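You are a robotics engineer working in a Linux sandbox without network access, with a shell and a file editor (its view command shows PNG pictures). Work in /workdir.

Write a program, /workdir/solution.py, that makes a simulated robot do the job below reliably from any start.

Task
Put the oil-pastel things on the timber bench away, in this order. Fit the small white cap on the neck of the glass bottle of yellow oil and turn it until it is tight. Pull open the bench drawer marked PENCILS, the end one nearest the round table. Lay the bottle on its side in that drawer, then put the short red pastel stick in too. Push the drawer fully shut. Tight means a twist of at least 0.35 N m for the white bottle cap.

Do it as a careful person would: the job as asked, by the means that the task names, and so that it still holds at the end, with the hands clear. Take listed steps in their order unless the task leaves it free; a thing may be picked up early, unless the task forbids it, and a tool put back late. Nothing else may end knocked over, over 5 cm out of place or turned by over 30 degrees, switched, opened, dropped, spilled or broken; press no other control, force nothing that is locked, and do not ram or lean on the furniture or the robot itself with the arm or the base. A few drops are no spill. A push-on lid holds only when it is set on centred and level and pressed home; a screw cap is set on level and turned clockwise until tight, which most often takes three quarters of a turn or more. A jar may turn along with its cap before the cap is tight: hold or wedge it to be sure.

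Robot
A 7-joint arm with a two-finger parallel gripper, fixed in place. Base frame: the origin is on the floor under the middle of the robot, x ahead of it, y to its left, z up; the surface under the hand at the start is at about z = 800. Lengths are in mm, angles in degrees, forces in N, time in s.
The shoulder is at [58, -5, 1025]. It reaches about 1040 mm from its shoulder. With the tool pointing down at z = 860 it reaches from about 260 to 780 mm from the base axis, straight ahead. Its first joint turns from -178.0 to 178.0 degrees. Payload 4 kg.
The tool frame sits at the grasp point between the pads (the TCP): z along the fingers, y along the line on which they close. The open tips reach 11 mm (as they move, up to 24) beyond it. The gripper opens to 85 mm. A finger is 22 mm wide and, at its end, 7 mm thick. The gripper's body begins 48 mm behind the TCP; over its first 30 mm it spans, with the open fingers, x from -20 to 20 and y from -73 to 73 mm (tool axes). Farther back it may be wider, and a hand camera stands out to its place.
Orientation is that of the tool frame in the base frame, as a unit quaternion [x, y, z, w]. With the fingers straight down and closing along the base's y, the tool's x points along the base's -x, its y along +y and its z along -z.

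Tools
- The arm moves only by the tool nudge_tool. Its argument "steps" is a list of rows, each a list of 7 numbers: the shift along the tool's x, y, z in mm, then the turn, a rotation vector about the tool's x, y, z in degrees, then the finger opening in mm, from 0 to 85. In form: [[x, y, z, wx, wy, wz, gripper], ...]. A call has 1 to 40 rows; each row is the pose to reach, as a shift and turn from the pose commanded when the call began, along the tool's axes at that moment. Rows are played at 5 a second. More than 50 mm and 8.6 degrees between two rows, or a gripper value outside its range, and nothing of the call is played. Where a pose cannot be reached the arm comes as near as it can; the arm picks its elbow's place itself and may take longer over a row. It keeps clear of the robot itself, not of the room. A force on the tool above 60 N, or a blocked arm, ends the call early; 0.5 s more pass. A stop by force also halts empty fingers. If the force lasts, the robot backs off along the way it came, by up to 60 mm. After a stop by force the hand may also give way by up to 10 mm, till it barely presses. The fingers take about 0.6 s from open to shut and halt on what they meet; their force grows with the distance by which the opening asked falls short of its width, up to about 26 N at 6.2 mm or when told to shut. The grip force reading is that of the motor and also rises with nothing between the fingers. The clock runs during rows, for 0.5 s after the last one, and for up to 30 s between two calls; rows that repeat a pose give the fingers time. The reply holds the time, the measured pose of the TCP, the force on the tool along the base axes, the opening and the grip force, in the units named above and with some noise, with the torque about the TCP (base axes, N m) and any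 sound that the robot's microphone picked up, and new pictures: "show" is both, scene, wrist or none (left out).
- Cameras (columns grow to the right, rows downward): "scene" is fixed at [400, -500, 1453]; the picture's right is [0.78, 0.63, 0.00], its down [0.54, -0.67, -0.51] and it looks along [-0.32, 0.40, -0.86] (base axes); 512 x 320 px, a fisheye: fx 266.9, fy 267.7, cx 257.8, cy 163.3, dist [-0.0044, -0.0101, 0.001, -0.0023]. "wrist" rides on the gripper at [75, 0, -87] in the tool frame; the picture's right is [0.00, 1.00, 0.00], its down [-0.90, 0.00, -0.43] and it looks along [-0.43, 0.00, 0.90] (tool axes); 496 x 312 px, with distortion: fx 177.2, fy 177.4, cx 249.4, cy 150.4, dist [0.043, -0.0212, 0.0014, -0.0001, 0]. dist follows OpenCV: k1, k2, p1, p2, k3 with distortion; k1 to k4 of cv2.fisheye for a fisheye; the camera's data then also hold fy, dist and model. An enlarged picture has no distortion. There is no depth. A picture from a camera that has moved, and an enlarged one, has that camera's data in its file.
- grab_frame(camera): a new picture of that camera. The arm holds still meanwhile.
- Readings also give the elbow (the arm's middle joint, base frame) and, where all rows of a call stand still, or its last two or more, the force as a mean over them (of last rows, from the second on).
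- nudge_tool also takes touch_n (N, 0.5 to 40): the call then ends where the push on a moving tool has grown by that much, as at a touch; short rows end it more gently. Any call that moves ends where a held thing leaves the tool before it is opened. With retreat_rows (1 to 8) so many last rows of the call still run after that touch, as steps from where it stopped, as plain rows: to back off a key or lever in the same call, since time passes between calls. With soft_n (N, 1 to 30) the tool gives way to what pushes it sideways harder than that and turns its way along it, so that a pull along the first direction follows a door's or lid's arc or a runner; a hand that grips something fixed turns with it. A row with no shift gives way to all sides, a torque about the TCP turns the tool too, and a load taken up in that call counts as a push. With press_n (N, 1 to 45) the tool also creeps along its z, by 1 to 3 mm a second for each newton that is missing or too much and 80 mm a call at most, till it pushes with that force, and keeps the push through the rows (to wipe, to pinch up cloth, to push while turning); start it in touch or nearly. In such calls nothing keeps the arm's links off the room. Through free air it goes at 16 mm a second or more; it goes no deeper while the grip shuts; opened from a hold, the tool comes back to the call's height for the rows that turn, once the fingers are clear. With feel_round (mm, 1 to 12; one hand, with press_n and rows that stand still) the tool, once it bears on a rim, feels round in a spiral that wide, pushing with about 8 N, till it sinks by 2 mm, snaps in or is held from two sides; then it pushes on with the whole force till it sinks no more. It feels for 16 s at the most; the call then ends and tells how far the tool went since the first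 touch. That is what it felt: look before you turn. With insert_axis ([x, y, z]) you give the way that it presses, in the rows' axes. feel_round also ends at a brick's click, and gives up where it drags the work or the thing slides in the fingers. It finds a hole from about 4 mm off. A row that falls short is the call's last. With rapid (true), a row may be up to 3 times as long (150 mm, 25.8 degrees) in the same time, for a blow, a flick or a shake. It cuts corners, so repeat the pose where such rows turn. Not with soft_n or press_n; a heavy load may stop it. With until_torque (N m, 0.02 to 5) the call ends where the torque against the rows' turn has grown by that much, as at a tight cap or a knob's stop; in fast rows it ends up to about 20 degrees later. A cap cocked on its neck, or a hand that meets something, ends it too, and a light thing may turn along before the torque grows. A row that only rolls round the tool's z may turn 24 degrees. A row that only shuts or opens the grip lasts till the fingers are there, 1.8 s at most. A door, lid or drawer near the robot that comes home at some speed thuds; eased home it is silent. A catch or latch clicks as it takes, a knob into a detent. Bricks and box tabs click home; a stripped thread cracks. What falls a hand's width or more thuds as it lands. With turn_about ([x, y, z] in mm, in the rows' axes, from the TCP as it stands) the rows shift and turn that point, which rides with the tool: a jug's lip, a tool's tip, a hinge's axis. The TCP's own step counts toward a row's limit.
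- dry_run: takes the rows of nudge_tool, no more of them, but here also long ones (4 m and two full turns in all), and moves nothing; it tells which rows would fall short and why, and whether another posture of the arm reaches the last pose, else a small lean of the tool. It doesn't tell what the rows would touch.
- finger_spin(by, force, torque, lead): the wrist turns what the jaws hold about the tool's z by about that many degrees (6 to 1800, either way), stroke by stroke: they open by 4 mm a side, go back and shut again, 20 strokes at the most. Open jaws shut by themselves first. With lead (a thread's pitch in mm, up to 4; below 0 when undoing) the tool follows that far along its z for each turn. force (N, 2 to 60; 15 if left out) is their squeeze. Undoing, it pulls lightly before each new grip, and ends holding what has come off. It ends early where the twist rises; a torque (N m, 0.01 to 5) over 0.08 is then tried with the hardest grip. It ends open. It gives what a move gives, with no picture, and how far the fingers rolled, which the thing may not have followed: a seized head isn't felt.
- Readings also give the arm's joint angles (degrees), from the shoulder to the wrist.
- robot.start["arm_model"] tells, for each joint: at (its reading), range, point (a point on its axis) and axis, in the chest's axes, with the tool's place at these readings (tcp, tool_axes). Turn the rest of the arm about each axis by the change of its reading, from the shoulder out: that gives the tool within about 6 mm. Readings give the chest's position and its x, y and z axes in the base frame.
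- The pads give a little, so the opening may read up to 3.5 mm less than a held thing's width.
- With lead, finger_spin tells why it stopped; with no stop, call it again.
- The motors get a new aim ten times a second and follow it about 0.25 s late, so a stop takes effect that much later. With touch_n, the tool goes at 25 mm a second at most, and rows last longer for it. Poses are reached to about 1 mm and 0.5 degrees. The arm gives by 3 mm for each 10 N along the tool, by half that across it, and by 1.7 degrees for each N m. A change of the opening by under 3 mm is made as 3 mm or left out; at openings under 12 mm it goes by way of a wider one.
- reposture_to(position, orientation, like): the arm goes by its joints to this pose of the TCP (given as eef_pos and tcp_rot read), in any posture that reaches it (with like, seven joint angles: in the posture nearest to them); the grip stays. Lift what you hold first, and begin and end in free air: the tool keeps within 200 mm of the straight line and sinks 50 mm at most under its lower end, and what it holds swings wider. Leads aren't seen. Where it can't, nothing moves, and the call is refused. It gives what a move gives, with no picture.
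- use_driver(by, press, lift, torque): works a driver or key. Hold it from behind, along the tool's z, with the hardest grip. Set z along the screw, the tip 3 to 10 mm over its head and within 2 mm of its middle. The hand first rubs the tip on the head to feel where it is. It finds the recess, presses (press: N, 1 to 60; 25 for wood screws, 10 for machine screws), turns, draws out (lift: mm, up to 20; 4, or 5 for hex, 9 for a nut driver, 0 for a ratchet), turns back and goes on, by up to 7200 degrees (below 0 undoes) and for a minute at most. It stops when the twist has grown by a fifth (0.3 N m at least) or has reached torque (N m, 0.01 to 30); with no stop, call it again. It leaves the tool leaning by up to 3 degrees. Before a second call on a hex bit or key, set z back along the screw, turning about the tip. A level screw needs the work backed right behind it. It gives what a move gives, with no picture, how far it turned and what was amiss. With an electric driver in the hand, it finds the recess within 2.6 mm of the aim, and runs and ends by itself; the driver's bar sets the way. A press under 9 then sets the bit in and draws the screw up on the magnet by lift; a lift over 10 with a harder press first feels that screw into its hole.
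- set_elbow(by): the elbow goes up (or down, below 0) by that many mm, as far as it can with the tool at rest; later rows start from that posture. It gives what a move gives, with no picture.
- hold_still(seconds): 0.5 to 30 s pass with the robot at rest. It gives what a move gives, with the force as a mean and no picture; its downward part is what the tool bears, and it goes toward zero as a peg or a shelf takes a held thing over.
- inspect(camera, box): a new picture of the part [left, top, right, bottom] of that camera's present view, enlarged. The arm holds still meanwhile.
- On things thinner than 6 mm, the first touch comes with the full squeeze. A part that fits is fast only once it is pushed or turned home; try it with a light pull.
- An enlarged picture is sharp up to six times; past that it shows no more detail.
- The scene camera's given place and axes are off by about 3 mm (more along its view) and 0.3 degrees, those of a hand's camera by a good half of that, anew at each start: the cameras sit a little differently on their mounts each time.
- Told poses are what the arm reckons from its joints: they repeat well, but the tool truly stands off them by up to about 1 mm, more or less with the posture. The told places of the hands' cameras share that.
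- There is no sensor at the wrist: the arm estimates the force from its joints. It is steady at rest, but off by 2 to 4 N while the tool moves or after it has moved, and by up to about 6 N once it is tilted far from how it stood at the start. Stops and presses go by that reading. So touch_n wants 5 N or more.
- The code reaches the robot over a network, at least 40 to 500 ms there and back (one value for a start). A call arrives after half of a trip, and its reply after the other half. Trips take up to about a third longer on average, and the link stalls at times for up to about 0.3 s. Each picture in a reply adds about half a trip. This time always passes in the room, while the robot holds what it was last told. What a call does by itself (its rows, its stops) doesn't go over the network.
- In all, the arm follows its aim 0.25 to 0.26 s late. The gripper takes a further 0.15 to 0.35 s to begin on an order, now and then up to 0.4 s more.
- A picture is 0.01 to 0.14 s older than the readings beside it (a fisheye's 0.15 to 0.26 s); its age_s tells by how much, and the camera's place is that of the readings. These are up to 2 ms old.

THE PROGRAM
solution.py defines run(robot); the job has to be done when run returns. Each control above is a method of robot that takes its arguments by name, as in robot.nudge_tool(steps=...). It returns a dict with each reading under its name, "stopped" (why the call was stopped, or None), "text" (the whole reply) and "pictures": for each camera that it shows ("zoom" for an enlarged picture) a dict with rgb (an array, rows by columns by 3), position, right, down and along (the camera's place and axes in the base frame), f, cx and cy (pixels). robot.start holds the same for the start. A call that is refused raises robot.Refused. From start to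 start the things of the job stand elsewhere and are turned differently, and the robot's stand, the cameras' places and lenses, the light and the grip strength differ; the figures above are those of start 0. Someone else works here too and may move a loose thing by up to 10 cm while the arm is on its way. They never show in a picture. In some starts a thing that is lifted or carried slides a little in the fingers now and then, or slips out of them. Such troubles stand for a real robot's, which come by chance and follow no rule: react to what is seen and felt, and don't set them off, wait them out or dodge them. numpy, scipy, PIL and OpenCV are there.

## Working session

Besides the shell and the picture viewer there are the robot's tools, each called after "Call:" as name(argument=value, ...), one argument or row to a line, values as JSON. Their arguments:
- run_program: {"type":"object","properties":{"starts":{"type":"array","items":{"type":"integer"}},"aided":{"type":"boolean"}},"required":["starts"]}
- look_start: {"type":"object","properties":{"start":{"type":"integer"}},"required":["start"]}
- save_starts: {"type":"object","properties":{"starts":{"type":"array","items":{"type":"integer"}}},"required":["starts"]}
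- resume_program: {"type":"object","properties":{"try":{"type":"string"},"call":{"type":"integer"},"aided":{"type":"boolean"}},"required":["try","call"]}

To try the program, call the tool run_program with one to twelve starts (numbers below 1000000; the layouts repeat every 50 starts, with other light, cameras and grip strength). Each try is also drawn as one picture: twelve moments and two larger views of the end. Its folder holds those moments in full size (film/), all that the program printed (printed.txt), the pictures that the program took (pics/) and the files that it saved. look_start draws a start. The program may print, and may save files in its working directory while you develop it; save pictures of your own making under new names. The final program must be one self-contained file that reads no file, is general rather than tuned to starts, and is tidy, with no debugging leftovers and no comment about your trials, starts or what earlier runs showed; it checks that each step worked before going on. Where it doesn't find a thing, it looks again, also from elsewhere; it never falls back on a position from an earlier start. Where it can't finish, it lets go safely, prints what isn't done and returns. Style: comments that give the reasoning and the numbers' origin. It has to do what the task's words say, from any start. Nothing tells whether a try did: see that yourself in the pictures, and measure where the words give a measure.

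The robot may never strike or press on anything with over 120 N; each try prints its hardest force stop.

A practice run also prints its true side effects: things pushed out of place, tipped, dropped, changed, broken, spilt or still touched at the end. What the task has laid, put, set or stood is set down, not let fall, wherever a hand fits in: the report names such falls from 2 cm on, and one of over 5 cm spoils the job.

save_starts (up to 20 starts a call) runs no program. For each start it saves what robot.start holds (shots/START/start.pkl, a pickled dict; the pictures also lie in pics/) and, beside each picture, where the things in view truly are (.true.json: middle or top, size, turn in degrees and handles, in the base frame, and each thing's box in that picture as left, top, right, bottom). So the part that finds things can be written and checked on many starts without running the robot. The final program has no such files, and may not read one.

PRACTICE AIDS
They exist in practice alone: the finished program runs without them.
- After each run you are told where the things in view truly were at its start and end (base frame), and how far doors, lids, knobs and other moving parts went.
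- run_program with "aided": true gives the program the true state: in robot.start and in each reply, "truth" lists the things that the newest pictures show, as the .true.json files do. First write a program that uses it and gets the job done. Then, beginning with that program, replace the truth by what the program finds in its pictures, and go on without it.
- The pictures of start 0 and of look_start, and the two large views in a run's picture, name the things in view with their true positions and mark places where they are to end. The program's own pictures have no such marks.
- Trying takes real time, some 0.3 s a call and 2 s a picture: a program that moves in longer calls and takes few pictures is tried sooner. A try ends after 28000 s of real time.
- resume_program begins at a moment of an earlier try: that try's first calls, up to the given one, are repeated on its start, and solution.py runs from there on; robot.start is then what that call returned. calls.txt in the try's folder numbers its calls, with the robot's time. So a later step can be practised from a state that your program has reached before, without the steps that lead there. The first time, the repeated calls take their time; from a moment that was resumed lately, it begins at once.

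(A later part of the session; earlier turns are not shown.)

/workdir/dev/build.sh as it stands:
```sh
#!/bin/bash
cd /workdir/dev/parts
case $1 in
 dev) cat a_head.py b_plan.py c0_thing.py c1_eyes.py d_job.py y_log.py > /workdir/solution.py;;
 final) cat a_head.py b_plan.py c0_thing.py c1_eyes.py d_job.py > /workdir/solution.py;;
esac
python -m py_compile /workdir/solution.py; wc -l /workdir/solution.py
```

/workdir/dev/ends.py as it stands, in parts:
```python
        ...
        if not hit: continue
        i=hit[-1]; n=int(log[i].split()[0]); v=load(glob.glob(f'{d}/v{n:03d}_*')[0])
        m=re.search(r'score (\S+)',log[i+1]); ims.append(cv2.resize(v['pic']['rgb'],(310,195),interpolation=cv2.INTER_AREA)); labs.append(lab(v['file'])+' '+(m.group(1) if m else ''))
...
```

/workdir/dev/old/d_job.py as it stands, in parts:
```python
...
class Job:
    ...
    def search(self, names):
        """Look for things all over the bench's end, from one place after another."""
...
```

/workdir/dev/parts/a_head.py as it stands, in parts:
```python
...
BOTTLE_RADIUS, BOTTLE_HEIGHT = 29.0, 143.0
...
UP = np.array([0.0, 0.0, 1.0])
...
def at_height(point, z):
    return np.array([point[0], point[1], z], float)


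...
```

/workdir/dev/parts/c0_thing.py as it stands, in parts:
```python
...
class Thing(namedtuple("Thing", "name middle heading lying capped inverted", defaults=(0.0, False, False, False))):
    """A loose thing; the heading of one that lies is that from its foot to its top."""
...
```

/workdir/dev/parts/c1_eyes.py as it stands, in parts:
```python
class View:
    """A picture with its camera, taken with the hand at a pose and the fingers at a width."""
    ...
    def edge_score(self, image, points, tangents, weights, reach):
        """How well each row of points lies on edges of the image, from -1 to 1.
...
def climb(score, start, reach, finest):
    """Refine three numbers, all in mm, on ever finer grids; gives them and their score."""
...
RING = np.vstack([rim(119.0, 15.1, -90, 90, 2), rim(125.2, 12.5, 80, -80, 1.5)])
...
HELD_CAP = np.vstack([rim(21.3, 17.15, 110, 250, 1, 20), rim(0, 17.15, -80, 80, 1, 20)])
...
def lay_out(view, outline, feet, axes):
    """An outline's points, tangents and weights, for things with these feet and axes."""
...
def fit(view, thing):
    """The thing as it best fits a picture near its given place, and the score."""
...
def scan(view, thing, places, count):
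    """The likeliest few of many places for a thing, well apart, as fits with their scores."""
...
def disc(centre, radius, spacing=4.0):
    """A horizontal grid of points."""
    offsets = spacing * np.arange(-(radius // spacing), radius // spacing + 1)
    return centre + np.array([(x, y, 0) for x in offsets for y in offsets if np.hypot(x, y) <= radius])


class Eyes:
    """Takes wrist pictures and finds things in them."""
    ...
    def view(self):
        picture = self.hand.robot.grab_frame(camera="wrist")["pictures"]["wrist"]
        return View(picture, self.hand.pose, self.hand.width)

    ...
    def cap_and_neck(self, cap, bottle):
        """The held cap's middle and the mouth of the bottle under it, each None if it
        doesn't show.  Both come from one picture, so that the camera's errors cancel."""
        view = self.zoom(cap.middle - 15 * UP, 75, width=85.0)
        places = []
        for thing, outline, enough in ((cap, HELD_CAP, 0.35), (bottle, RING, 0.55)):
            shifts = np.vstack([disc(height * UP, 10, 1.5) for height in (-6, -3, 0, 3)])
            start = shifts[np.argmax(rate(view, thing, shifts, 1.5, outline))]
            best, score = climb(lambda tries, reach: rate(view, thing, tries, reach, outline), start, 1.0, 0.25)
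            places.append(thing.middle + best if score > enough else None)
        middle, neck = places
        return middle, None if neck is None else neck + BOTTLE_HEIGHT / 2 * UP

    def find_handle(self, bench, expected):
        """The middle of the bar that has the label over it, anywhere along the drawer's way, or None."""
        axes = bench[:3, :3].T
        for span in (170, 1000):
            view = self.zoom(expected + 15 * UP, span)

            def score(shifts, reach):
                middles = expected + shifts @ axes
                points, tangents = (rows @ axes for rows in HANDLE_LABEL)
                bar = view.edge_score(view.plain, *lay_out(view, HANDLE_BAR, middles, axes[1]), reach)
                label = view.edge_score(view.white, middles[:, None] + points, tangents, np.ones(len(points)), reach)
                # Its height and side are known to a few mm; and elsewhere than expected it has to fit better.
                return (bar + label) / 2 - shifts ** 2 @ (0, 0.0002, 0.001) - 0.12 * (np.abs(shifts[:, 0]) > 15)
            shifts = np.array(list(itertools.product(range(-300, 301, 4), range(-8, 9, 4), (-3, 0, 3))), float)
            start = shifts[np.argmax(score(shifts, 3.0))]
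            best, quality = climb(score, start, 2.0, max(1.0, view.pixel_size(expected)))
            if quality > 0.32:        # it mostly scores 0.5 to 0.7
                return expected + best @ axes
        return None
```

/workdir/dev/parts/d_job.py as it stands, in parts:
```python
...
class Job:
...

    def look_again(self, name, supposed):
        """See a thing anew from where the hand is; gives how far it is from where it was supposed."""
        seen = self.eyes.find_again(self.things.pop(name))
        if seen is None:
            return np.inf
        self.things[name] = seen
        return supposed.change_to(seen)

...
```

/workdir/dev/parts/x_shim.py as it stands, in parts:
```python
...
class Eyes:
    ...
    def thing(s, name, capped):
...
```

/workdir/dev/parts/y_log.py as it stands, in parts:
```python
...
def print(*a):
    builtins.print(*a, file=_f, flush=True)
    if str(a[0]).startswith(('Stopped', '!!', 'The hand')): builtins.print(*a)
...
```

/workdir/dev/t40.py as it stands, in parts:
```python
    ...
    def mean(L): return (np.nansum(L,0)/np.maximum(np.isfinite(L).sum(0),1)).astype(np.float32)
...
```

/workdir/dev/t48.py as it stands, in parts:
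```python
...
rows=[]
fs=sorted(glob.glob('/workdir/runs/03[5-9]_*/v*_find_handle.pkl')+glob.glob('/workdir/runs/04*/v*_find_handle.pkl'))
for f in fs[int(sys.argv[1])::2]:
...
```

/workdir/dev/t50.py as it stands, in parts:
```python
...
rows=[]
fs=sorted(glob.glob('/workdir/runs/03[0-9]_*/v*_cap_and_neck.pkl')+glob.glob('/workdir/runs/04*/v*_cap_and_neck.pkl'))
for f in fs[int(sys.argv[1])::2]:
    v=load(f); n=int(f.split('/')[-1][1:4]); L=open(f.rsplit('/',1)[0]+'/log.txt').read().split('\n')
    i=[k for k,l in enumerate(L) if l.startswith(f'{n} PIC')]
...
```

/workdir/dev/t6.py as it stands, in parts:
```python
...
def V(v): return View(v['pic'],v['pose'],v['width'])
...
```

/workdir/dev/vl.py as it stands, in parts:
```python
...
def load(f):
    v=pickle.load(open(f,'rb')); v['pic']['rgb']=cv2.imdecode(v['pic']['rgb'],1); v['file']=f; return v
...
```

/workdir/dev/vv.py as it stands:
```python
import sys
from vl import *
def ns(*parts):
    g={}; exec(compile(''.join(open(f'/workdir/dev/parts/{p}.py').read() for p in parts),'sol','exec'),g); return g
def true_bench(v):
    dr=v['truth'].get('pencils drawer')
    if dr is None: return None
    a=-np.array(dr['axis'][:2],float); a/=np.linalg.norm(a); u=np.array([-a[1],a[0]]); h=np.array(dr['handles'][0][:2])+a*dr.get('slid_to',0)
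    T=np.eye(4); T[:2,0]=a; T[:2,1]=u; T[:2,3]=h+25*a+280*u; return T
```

View /workdir/view/m.png

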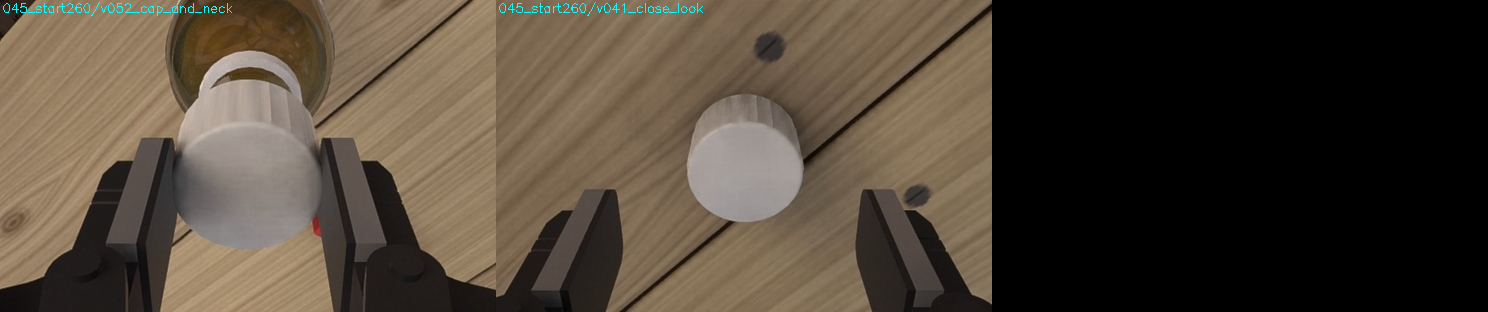

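```bash
cd /workdir/dev; cat > t52.py <<'E'
from t6 import *
import re,sys
rows=[]
ds=sorted(glob.glob('/workdir/runs/03[5-9]_*')+glob.glob('/workdir/runs/04*'))
for d in ds[int(sys.argv[1])::2]:
    if not glob.glob(d+'/log.txt'): continue
    L=open(d+'/log.txt').read().split('\n'); looks=[]
    for i,l in enumerate(L):
        m=re.match(r'  LOOK (bottle|cap) \[(.*?)\] (\S+) (\S*) ?score (\S+) change (\S+)',l)
        if m:
            n=int(L[i-1].split()[0]); looks.append((n,m[1],np.array(m[2].split(),float),float(m[3]),'lying' in m[4],float(m[5]),L[i-1]))
    for n,name,mid,h,ly,sc,where in looks:
        others=[o for o in looks if o[1]==name and o[0]!=n and o[4]==ly and o[5]>0.42 and 'look_again' in o[6]]
        near=min([np.linalg.norm(o[2]-mid) for o in others]+[999])
        if near<8 or sc>0.6: kind='T'
        elif 'find<' in where and near>40: kind='F'
        else: continue
        if kind=='T' and sc>0.62 and n%6: continue
        fs=glob.glob(f'{d}/v{n:03d}_*')
        if not fs: continue
        v=load(fs[0]); view=V(v); w0=view.white.copy(); th=Thing(name,mid,h,ly,v['capped']); out={}
        for k,img in (('white',w0),('w4',0.75*(w0+2*view.plain)),('w6',0.55*(w0+4*view.plain)),('plain',4*view.plain)):
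            view.white=img
            out[k]=float(fit(view,th)[1] if kind=='T' else max(s for _,s in scan(view,th,disc(mid,16),1)))
        rows.append((d[14:].replace('_start',':')+f':{n}',name,ly,kind,out))
pickle.dump(rows,open(f'/tmp/d52_{sys.argv[1]}.pkl','wb'))
E
cat > t53.py <<'E'
import pickle,numpy as np
np.set_printoptions(precision=2,suppress=True,linewidth=150)
D=pickle.load(open('/tmp/d52_0.pkl','rb'))+pickle.load(open('/tmp/d52_1.pkl','rb'))
for d in D: d[4]['max']=max(d[4]['white'],d[4]['plain'])
for name in 'bottle','cap':
  for ly in False,True:
    T=[d for d in D if d[1:4]==(name,ly,'T')]; F=[d for d in D if d[1:4]==(name,ly,'F')]
    print(name,ly,len(T),len(F))
    for k in D[0][4]:
        if T and F: print('  ',k,np.sort([d[4][k] for d in T])[[0,1,2,4,8,min(16,len(T)-1)]],np.median([d[4][k] for d in T]).round(2),'F',np.sort([d[4][k] for d in F])[::-1][:6],np.median([d[4][k] for d in F]).round(2))
E
time (python t52.py 0 & python t52.py 1; wait); python t53.py
```

```text
bottle False 457 40
   white [0.35 0.36 0.38 0.4  0.42 0.44] 0.59 F [0.32 0.32 0.3  0.29 0.29 0.29] 0.25
   w4 [0.3  0.36 0.39 0.4  0.41 0.45] 0.6 F [0.33 0.33 0.32 0.29 0.29 0.29] 0.25
   w6 [0.25 0.33 0.36 0.37 0.41 0.43] 0.58 F [0.33 0.31 0.29 0.28 0.28 0.27] 0.24
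   plain [0.12 0.12 0.19 0.23 0.26 0.35] 0.52 F [0.33 0.29 0.28 0.28 0.28 0.27] 0.22
   max [0.4  0.4  0.41 0.42 0.44 0.47] 0.6 F [0.33 0.32 0.32 0.3  0.29 0.29] 0.25
bottle True 18 31
   white [0.61 0.61 0.62 0.64 0.7  0.78] 0.7 F [0.6  0.59 0.59 0.57 0.56 0.56] 0.37
   w4 [0.62 0.63 0.64 0.66 0.71 0.79] 0.71 F [0.63 0.61 0.6  0.59 0.58 0.57] 0.38
   w6 [0.61 0.63 0.64 0.66 0.7  0.78] 0.7 F [0.63 0.62 0.61 0.59 0.58 0.57] 0.36
   plain [0.59 0.63 0.63 0.64 0.68 0.76] 0.68 F [0.66 0.65 0.64 0.63 0.62 0.58] 0.34
   max [0.61 0.63 0.63 0.65 0.7  0.78] 0.71 F [0.66 0.65 0.64 0.63 0.62 0.58] 0.39
cap False 138 54
   white [0.34 0.44 0.45 0.46 0.48 0.51] 0.72 F [0.35 0.34 0.34 0.31 0.31 0.29] 0.24
   w4 [0.38 0.47 0.48 0.49 0.51 0.53] 0.73 F [0.36 0.35 0.34 0.33 0.32 0.31] 0.24
   w6 [0.38 0.47 0.48 0.49 0.51 0.53] 0.72 F [0.36 0.35 0.33 0.32 0.32 0.31] 0.24
   plain [0.38 0.43 0.45 0.48 0.5  0.52] 0.67 F [0.35 0.32 0.32 0.31 0.3  0.3 ] 0.2
   max [0.38 0.47 0.48 0.49 0.5  0.53] 0.72 F [0.35 0.35 0.34 0.32 0.32 0.31] 0.25
cap True 2 83
real	0m27.215s
user	0m49.998s
sys	0m1.553s
Traceback (most recent call last):
  File "/workdir/dev/t53.py", line 10, in <module>
    if T and F: print('  ',k,np.sort([d[4][k] for d in T])[[0,1,2,4,8,min(16,len(T)-1)]],np.median([d[4][k] for d in T]).round(2),'F',np.sort([d[4][k] for d in F])[::-1][:6],np.median([d[4][k] for d in F]).round(2))
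                             ~~~~~~~~~~~~~~~~~~~~~~~~~~~~~^^^^^^^^^^^^^^^^^^^^^^^^^^^^^^
IndexError: index 2 is out of bounds for axis 0 with size 2
```

```bash
cd /workdir/dev; python - <<'E'
p='parts/c1_eyes.py'; s=open(p).read()
old=s[s.index("        places = []\n        for thing, outline, enough in ((cap, HELD_CAP"):s.index("    def find_handle(")]
new='''
        def place(thing, outline, image, lowest, enough):
            def score(shifts, reach):
                return view.edge_score(image, *lay_out(view, outline, thing.middle + shifts - thing.length / 2 * UP, UP),
                                       reach)
            shifts = np.vstack([disc(height * UP, 10, 1.5) for height in range(lowest, 4, 3)])
            best, quality = climb(score, shifts[np.argmax(score(shifts, 1.5))], 1.0, 0.25)
            return thing.middle + best if quality > enough else None
        neck = place(bottle, RING, view.white, -6, 0.55)
        # In the hand's shade the cap may be darker than the bench, so only its hue counts.  It may have slid down.
        return place(cap, HELD_CAP, 3 * view.plain, -15, 0.25), None if neck is None else neck + BOTTLE_HEIGHT / 2 * UP

'''
new=new.replace('''                return view.edge_score(image, *lay_out(view, outline, thing.middle + shifts - thing.length / 2 * UP, UP),
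                                       reach)
''','''                feet = at_height(thing.middle, thing.floor) + shifts
                return view.edge_score(image, *lay_out(view, outline, feet, UP), reach)
''')
s=s.replace(old,new); open(p,'w').write(s)
E
sed -n '/def cap_and_neck/,/def find_handle/p' parts/c1_eyes.py; awk 'length>120' parts/c1_eyes.py
cat > t54.py <<'E'
from t6 import *
import re,sys
rows=[]
fs=sorted(glob.glob('/workdir/runs/03[5-9]_*/v*_cap_and_neck.pkl')+glob.glob('/workdir/runs/04*/v*_cap_and_neck.pkl'))
for f in fs:
    v=load(f); n=int(f.split('/')[-1][1:4]); L=open(f.rsplit('/',1)[0]+'/log.txt').read().split('\n')
    i=[k for k,l in enumerate(L) if l.startswith(f'{n} PIC')]
    if not i: continue
    l=L[i[0]+1]; m=re.search(r'from \[(.*?)\] \[(.*?)\]',l)
    old=[np.array(x.split(','),float) for x in re.findall(r'array\(\[(.*?)\]\)',l.split('from')[0])]
    e=Eyes.__new__(Eyes); e.zoom=lambda *a,**k: View(v['pic'],v['pose'],85.0)
    cap=Thing('cap',np.array(m[1].split(),float)); c,k=e.cap_and_neck(cap,Thing('bottle',np.array(m[2].split(),float)))
    if c is None or k is None or len(old)<2: print(lab(f),None if c is None else (c-cap.middle).round(1),k); continue
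    rows.append((lab(f),(c-old[0])@v['pose'][:3,:3],k-old[1]))
A=np.array([r[1] for r in rows]); print(len(A),A.mean(0),A.std(0)); print(np.abs([r[2] for r in rows]).max(0))
for r in sorted(rows,key=lambda r:-np.hypot(*r[1][:2]))[:6]: print(r[0],r[1].round(1))
E
python t54.py
```

```text
    def cap_and_neck(self, cap, bottle):
        """The held cap's middle and the mouth of the bottle under it, each None if it
        doesn't show.  Both come from one picture, so that the camera's errors cancel."""
        view = self.zoom(cap.middle - 15 * UP, 75, width=85.0)

        def place(thing, outline, image, lowest, enough):
            def score(shifts, reach):
                feet = at_height(thing.middle, thing.floor) + shifts
                return view.edge_score(image, *lay_out(view, outline, feet, UP), reach)
            shifts = np.vstack([disc(height * UP, 10, 1.5) for height in range(lowest, 4, 3)])
            best, quality = climb(score, shifts[np.argmax(score(shifts, 1.5))], 1.0, 0.25)
            return thing.middle + best if quality > enough else None
        neck = place(bottle, RING, view.white, -6, 0.55)
        # In the hand's shade the cap may be darker than the bench, so only its hue counts.  It may have slid down.
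        return place(cap, HELD_CAP, 3 * view.plain, -15, 0.25), None if neck is None else neck + BOTTLE_HEIGHT / 2 * UP

    def find_handle(self, bench, expected):
262:053 [0.2 1.6 0.5] [616.775 319.625 940.25 ]
262:080 [0.2 2.2 0.6] [614.825 320.325 945.7  ]
262:108 [ 1.4  1.  -1.6] [615.825 320.125 942.575]
262:135 [ 0.4  0.2 -0.2] [615.4   320.575 944.125]
262:162 [ 0.2 -0.1  1.2] [615.4   320.625 945.45 ]
104 [ 0.04056927  0.01822946 -0.03829529] [0.36171519 0.27212907 0.55295184]
[1.   0.95 2.45]
262:189 [ 1.5 -1.8 -3.1]
289:095 [-1.8  0.6  2.7]
284:038 [-1.3  0.4  1.3]
216:068 [-0.4  1.   0.6]
215:178 [-0.9  0.3  1.7]
253:053 [-0.3 -0.7  0.5]
```

```bash
cd /workdir/dev; ./build.sh dev; cp -r parts old/parts_047
```

```text
1747 /workdir/solution.py
```

Call:
run_program(
  starts=[262],
  aided=true,
)

```text
start 262: the program ran to its end; ended at 450 s after 244 calls; force stops 0; side effects: none; picture: runs/047_start262/film.png
truly, at the start (base frame, mm): linseed oil bottle middle [618.0, 584.0, 871.0], turned -130.0 degrees; pencils drawer middle [728.0, 329.0, 670.0], slid to 0.0 (shut 0.0, open 340.0); dark red pastel middle [602.0, 222.0, 806.0], turned 54.0 degrees
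truly, at the end (base frame, mm): linseed oil bottle middle [460.0, 111.0, 678.0], turned 135.0 degrees; pencils drawer middle [518.0, 119.0, 670.0], slid to 297.1 (shut 0.0, open 340.0); pencils drawer tray top [520.0, 121.0, 638.0], turned -45.0 degrees
truly, parts that move: pencils drawer slides from 0 (shut) to 340 (open) mm: 0 at the start, 0 to 297.2 on the way, 297.1 at the end; rags drawer slides from 0 (shut) to 340 (open) mm: 0 at the start, 0 to 0 on the way, 0 at the end
!! sag 40.0 [617.9 315.5 873.2]
!! let go 129
!! stop 147 go<lay_bottle stopped in row 5: the held thing left the tool; the commanded pose is now the measured one
!! let go 151
!! again pastel [604.  218.4 806. ] None
!! pick failed pastel 193
Stopped: not found: pastel. Not done: putting the pastel in, shutting the drawer.
!! let go 244
```

```bash
cd /workdir; d=runs/047_start262; sed -n '/^117 /,/^196 /p' $d/log.txt | cut -c1-190; grep CAPNECK $d/log.txt
```

```text
117 PIC view<sag<lay_bottle
!! sag 40.0 [617.9 315.5 873.2]
118 t203 grip<let_go p [521.5, 39.4, 895.8] F [0.4, 0.0, -4.0] M [0.11, 0.25, 0.05] w 57.6 26.8 j [-13, 51, -57, 86, 53, 89, 21] mean force: [0.41, 0.06, -4.01]
119 t204 go<let_go p [521.5, 39.2, 895.7] F [0.4, 0.2, -4.6] M [0.19, 0.17, 0.06] w 57.6 26.4 j [-13, 51, -57, 86, 53, 88, 22] 
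120 t205 go<let_go p [545.7, 109.5, 895.9] F [0.3, 1.0, -3.5] M [-0.15, 0.07, 0.04] w 57.6 26.9 j [-8, 53, -58, 78, 50, 88, 16] 
121 t207 go<let_go p [570.6, 177.4, 896.6] F [-1.2, -1.0, -3.4] M [0.1, -0.22, 0.02] w 57.6 27.0 j [-14, 53, -64, 82, 47, 71, 11] 
122 t208 go<let_go p [594.4, 247.0, 896.4] F [-0.3, -0.8, -0.2] M [0.04, -0.24, -0.01] w 57.3 26.5 j [-25, 55, -69, 99, 55, 34, 1] 
123 t211 go<let_go p [616.6, 312.6, 895.7] F [-1.8, -1.6, 0.2] M [-0.14, -0.36, 0.05] w 57.0 25.7 j [-17, 57, -39, 112, 55, -32, 5] 
124 t212 feel<set_down<let_go p [616.4, 314.0, 894.9] F [0.3, 0.5, -0.4] M [-0.04, -0.28, 0.06] w 57.0 25.6 j [-17, 57, -39, 112, 54, -33, 5] stopped in row 4: the force on the tool changed 
125 t214 feel<set_down<let_go p [617.2, 316.6, 892.8] F [0.3, 0.5, 0.0] M [-0.22, -0.24, 0.18] w 57.0 25.1 j [-17, 58, -39, 112, 54, -34, 6] stopped in row 6: the force on the tool changed b
126 t216 grip<set_down<let_go p [617.2, 316.6, 892.8] F [-0.2, -0.3, 0.2] M [-0.29, -0.2, 0.17] w 84.5 0.0 j [-17, 58, -39, 112, 54, -34, 6] mean force: [-0.2, -0.34, 0.29]
127 t217 grip<let_go p [617.2, 316.6, 892.8] F [-0.3, -0.7, 0.2] M [-0.26, -0.21, 0.2] w 84.5 0.1 j [-17, 58, -39, 112, 54, -34, 6] mean force: [-0.22, -0.49, 0.25]
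128 t218 go<let_go p [598.6, 283.5, 907.4] F [0.0, 0.8, -0.6] M [-0.07, -0.15, 0.17] w 84.5 0.0 j [-22, 55, -40, 116, 58, -34, 5] 
129 t220 go<let_go p [598.1, 285.1, 1019.9] F [-1.4, 0.6, -0.2] M [-0.14, -0.33, -0.08] w 84.5 0.1 j [-31, 45, -56, 113, 71, -21, -18] 
!! let go 129
130 t223 reposture<travel<travel<look_from_above<need<lay_bottle p [733.7, 165.7, 1090.1] F [-0.8, 0.9, -0.4] M [-0.15, -0.22, -0.09] w 84.5 0.1 j [-5, 26, -27, 89, 36, 19, -9] 
131 t226 reposture<travel<travel<look_from_above<need<lay_bottle p [595.3, 278.9, 1167.4] F [-0.2, 0.7, -1.1] M [-0.12, -0.18, 0.0] w 84.5 0.1 j [26, 18, -1, 71, 0, 60, 0] 
132 PIC view<need<lay_bottle
133 PIC zoom<close_look<find<need<lay_bottle
  LOOK bottle [635.5 354.8 829. ] 57 lying score 0.43 change 1.0 err [ 1.5 -0.2] tilt 90
134 PIC zoom<close_look<find<need<lay_bottle
  LOOK bottle [627.9 307.1 872.8] 0  score 0.20 change 7.6 err [ -6.1 -47.9] tilt 90
135 PIC zoom<close_look<find<need<lay_bottle
  LOOK bottle [636.  354.3 829. ] 417 lying score 0.44 change 234.4 err [ 2.  -0.7] tilt 90
136 t236 reposture<travel<travel<pick<lay_bottle p [600.7, 327.5, 1020.6] F [-0.9, 1.3, 0.3] M [-0.3, 0.05, 0.09] w 84.5 0.1 j [29, 50, -6, 35, 4, 96, 24] 
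137 t238 grip<pick<lay_bottle p [600.9, 327.4, 1020.4] F [-0.6, 1.1, 0.3] M [-0.29, 0.09, 0.08] w 84.5 0.1 j [29, 50, -6, 35, 4, 96, 24] mean force: [-0.78, 1.09, 0.34]
138 PIC zoom<close_look<find_again<look_again<pick<lay_bottle
  LOOK bottle [637.  357.3 829. ] 415 lying score 0.50 change 6.2 err [3.  2.3] tilt 90
139 t239 go<pick<lay_bottle p [630.8, 347.8, 930.6] F [-1.0, 0.2, -0.3] M [-0.09, -0.03, 0.06] w 84.5 0.0 j [30, 58, -5, 34, 4, 88, 22] 
140 PIC zoom<close_look<find_again<look_again<pick<lay_bottle
  LOOK bottle [636.  356.3 829. ] 415 lying score 0.57 change 2.4 err [2.  1.3] tilt 90
141 t240 go<pick<lay_bottle p [629.3, 346.9, 933.2] F [-0.2, -0.7, -1.1] M [0.19, 0.12, 0.05] w 84.5 0.0 j [30, 57, -5, 36, 4, 87, 22] 
142 t241 go<pick<lay_bottle p [629.8, 346.8, 886.1] F [-0.3, -0.3, -0.2] M [-0.07, 0.09, 0.11] w 84.5 0.0 j [30, 58, -5, 41, 5, 81, 22] 
143 PIC zoom<close_look<find_again<look_again<pick<lay_bottle
  LOOK bottle [636.  356.3 829. ] 416 lying score 0.50 change 1.0 err [2.  1.3] tilt 90
144 t244 feel<pick<lay_bottle p [629.4, 346.6, 832.1] F [-0.8, 0.3, 0.3] M [-0.06, 0.03, 0.09] w 84.5 0.0 j [29, 61, -5, 46, 5, 74, 22] 
145 t245 go<settle<pick<lay_bottle p [629.2, 346.5, 832.8] F [-1.3, 0.8, -0.3] M [-0.27, 0.0, 0.06] w 84.5 0.0 j [29, 60, -5, 47, 5, 72, 22] 
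146 t247 grip<pick<lay_bottle p [628.9, 346.7, 832.7] F [-1.0, 0.5, -0.4] M [-0.19, -0.06, 0.23] w 57.3 26.0 j [30, 60, -5, 47, 5, 72, 21] mean force: [-1.14, 0.53, -0.24]
147 t249 go<lay_bottle p [629.3, 346.6, 895.7] F [-0.6, -0.7, -0.6] M [0.11, 0.02, -0.01] w 3.5 0.1 j [30, 58, -5, 41, 5, 82, 22] stopped in row 5: the held thing left the tool; the commande
!! stop 147 go<lay_bottle stopped in row 5: the held thing left the tool; the commanded pose is now the measured one
148 t250 grip<let_go p [629.4, 346.4, 895.9] F [-0.6, -0.7, -0.4] M [0.12, 0.0, -0.02] w 0.0 19.7 j [30, 58, -5, 41, 5, 81, 22] mean force: [-0.66, -0.67, -0.43]
149 t252 grip<let_go p [629.4, 346.4, 895.8] F [-0.6, -0.6, -0.4] M [0.1, 0.0, -0.03] w 30.1 0.1 j [30, 58, -5, 41, 5, 81, 22] mean force: [-0.68, -0.63, -0.45]
150 t253 go<let_go p [629.6, 346.5, 935.7] F [-0.3, -0.6, -0.5] M [0.04, 0.03, -0.1] w 30.1 0.0 j [30, 57, -5, 36, 5, 88, 22] 
151 t255 go<let_go p [601.0, 329.4, 1020.2] F [0.0, -0.1, -1.7] M [-0.09, 0.16, 0.02] w 30.1 0.2 j [30, 50, -6, 35, 4, 95, 22] 
!! let go 151
152 t257 reposture<travel<travel<look_from_above<need<lay_bottle p [595.6, 278.4, 1167.1] F [1.1, 0.1, -0.1] M [0.03, 0.11, 0.08] w 30.1 0.1 j [26, 18, -2, 72, 1, 59, -1] 
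153 PIC view<need<lay_bottle
154 PIC zoom<close_look<find<need<lay_bottle
  LOOK bottle [637.5 358.8 829. ] 55 lying score 0.47 change 7.2 err [ 3.5 -1.2] tilt 90
155 PIC zoom<close_look<find<need<lay_bottle
  LOOK bottle [664.9 357.7 873.8] 0  score 0.16 change 23.5 err [30.9 -2.3] tilt 90
156 PIC zoom<close_look<find<need<lay_bottle
  LOOK bottle [657.  384.6 829. ] 229 lying score 0.25 change 12.8 err [23.  24.6] tilt 90
157 t269 reposture<travel<travel<pick<lay_bottle p [600.0, 330.2, 1020.0] F [-0.4, -1.8, -1.3] M [0.15, -0.04, 0.14] w 30.1 0.1 j [30, 50, -6, 34, 5, 96, 22] 
158 t271 grip<pick<lay_bottle p [600.0, 330.2, 1019.9] F [-0.3, -1.9, -1.3] M [0.17, -0.02, 0.14] w 85.1 0.1 j [30, 50, -6, 34, 5, 96, 22] mean force: [-0.46, -1.85, -1.31]
159 PIC zoom<close_look<find_again<look_again<pick<lay_bottle
  LOOK bottle [636.5 359.8 829. ] 54 lying score 0.54 change 3.4 err [ 2.5 -0.2] tilt 90
160 t272 go<pick<lay_bottle p [629.4, 351.0, 931.5] F [-0.3, -0.2, -1.0] M [0.04, 0.06, 0.11] w 85.1 0.1 j [30, 58, -6, 35, 5, 88, 21] 
161 PIC zoom<close_look<find_again<look_again<pick<lay_bottle
  LOOK bottle [636.5 361.8 829. ] 54 lying score 0.59 change 2.0 err [2.5 1.8] tilt 90
162 t273 go<pick<lay_bottle p [629.1, 352.5, 932.2] F [-0.7, 0.0, -1.4] M [-0.03, 0.01, 0.0] w 85.1 0.1 j [30, 58, -6, 34, 5, 88, 20] 
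163 t275 go<pick<lay_bottle p [630.1, 352.2, 886.6] F [0.4, 1.1, -0.9] M [-0.18, 0.15, 0.12] w 85.1 0.1 j [30, 59, -6, 39, 5, 82, 20] 
164 PIC zoom<close_look<find_again<look_again<pick<lay_bottle
  LOOK bottle [633.5 363.8 829. ] 400 lying score 0.51 change 21.8 err [-0.5  3.8] tilt 90
165 PIC view<find_again<look_again<pick<lay_bottle
166 PIC zoom<close_look<find<find_again<look_again<pick<lay_bottle
  LOOK bottle [633.5 362.8 829. ] 400 lying score 0.51 change 3.4 err [-0.5  2.8] tilt 90
167 PIC zoom<close_look<find<find_again<look_again<pick<lay_bottle
  LOOK bottle [636.5 361.8 829. ] 413 lying score 0.58 change 48.3 err [2.5 1.8] tilt 90
168 PIC zoom<close_look<find<find_again<look_again<pick<lay_bottle
  LOOK bottle [636.5 361.8 829. ] 414 lying score 0.56 change 225.9 err [2.5 1.8] tilt 90
169 t280 feel<pick<lay_bottle p [630.4, 352.2, 832.7] F [-0.7, -0.2, -0.6] M [-0.06, -0.08, 0.1] w 85.1 0.0 j [30, 61, -6, 45, 5, 74, 20] 
170 t280 go<settle<pick<lay_bottle p [629.5, 353.3, 832.7] F [-0.4, -0.3, -0.4] M [-0.03, -0.04, 0.13] w 85.1 0.1 j [30, 61, -6, 45, 5, 74, 20] 
171 t281 go<settle<pick<lay_bottle p [629.4, 351.7, 831.3] F [-0.3, 0.2, -0.5] M [-0.18, 0.1, -0.01] w 85.1 0.1 j [29, 61, -6, 46, 5, 73, 20] 
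172 t282 go<settle<pick<lay_bottle p [629.9, 352.2, 831.9] F [0.4, 0.1, -0.6] M [0.02, 0.12, 0.04] w 85.1 0.1 j [30, 62, -5, 44, 5, 75, 20] 
173 t284 grip<pick<lay_bottle p [629.9, 352.7, 832.2] F [0.7, 0.2, -0.6] M [-0.01, 0.29, 0.0] w 57.3 26.6 j [30, 62, -5, 44, 5, 75, 20] mean force: [0.1, -0.25, -0.48]
174 t285 go<lay_bottle p [630.5, 353.0, 896.3] F [0.2, -0.3, -3.6] M [-0.01, 0.21, 0.04] w 57.3 26.2 j [30, 59, -6, 38, 5, 84, 20] 
175 t287 go<lay_bottle p [586.3, 288.3, 896.2] F [-0.9, 0.6, -2.7] M [-0.13, 0.04, 0.08] w 57.3 26.9 j [26, 47, -7, 64, 5, 70, 22] 
176 t288 go<lay_bottle p [543.5, 225.7, 895.2] F [-0.1, 0.0, -2.5] M [0.07, 0.08, 0.06] w 57.3 27.0 j [21, 38, -7, 81, 5, 61, 24] 
177 t289 go<lay_bottle p [499.0, 166.5, 895.7] F [0.3, -0.5, -4.5] M [-0.03, 0.17, 0.05] w 57.3 27.1 j [16, 31, -7, 95, 4, 55, 25] 
178 t290 go<lay_bottle p [455.7, 104.2, 897.0] F [-0.1, -0.1, -4.1] M [-0.07, 0.2, 0.03] w 57.3 26.8 j [10, 24, -6, 106, 3, 50, 28] 
179 t298 feel<lay_bottle p [455.5, 105.0, 703.9] F [-1.1, 0.6, -3.7] M [-0.17, -0.07, 0.07] w 57.3 26.8 j [12, 47, -3, 114, 6, 19, 25] 
180 t301 feel<set_down<lay_bottle p [455.2, 104.6, 682.2] F [-0.2, -0.9, -2.5] M [-0.06, 0.08, -0.02] w 57.3 27.5 j [13, 50, -2, 114, 6, 16, 25] stopped in row 12: the force on the tool chan
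181 t303 feel<set_down<lay_bottle p [455.6, 104.7, 681.7] F [0.3, -0.6, -3.6] M [0.08, 0.1, 0.02] w 57.3 26.4 j [13, 50, -2, 114, 6, 16, 25] stopped in row 4: the force on the tool changed b
182 t305 grip<set_down<lay_bottle p [455.4, 104.7, 681.7] F [0.2, -0.5, -1.3] M [0.02, 0.03, -0.09] w 84.8 0.1 j [14, 50, -2, 114, 6, 16, 24] mean force: [0.13, -0.36, -1.94]
183 t307 go<lay_bottle p [456.5, 103.0, 896.3] F [0.1, 0.1, -0.6] M [-0.13, -0.01, 0.06] w 84.8 0.1 j [9, 24, -7, 106, 3, 49, 27] 
184 t309 go<lay_bottle p [455.0, 104.6, 1019.3] F [-1.0, 0.0, -1.1] M [-0.07, 0.01, -0.07] w 84.8 0.1 j [9, 16, -8, 93, 2, 72, 28] 
185 PIC zoom<close_look<find_again<lay_bottle
  LOOK bottle [454.6 122.4 667. ] 392 lying score 0.56 change 29.7 err [-5.4 11.4] tilt 90
186 PIC view<find_again<lay_bottle
187 PIC zoom<close_look<find<find_again<lay_bottle
  LOOK bottle [454.6 123.4 667. ] 391 lying score 0.57 change 6.2 err [-5.4 12.4] tilt 90
188 PIC zoom<close_look<find<find_again<lay_bottle
  LOOK bottle [454.6 123.4 667. ] 390 lying score 0.58 change 75.8 err [-5.4 12.4] tilt 90
189 PIC zoom<close_look<find<find_again<lay_bottle
  LOOK bottle [464.6 109.4 667. ] 405 lying score 0.62 change 56.7 err [ 4.6 -1.6] tilt 90
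190 t319 reposture<travel<travel<pick<put_pastel p [603.9, 218.4, 1019.7] F [-1.4, -0.9, -0.5] M [0.07, -0.08, 0.06] w 84.8 0.1 j [18, 41, -10, 52, 7, 87, 118] 
191 t321 grip<pick<put_pastel p [604.2, 218.4, 1020.3] F [-1.6, -1.0, -0.8] M [0.07, -0.08, 0.07] w 35.5 0.0 j [18, 41, -10, 52, 7, 87, 118] mean force: [-1.38, -0.97, -0.74]
192 PIC zoom<close_look<find_again<look_again<pick<put_pastel
  LOOK pastel [575.  198.4 806. ] 135 lying score 0.13 change 40.2 err [125.   96.4] tilt 0
193 PIC view<find_again<look_again<pick<put_pastel
!! again pastel [604.  218.4 806. ] None
!! pick failed pastel 193
194 t328 reposture<travel<travel<look_from_above<need<put_pastel p [596.0, 278.4, 1166.8] F [-0.7, 1.1, 0.9] M [-0.21, -0.12, -0.11] w 35.5 0.0 j [28, 18, 0, 71, 0, 59, 0] 
195 PIC view<need<put_pastel
196 t333 reposture<travel<travel<look_from_above<need<put_pastel p [351.5, 55.7, 1170.7] F [-1.1, 0.4, 0.4] M [-0.12, -0.23, 0.08] w 35.5 0.2 j [9, -19, -1, 103, -1, 72, 1] 
  CAPNECK (array([619.8, 320.6, 966.1]), array([619.3, 320.3, 944.6])) from [619.7 319.4 966.5] [620.2 318.7 869. ] [[618.0, 320.0, 965.0], [618.0, 320.0, 871.0]]
```

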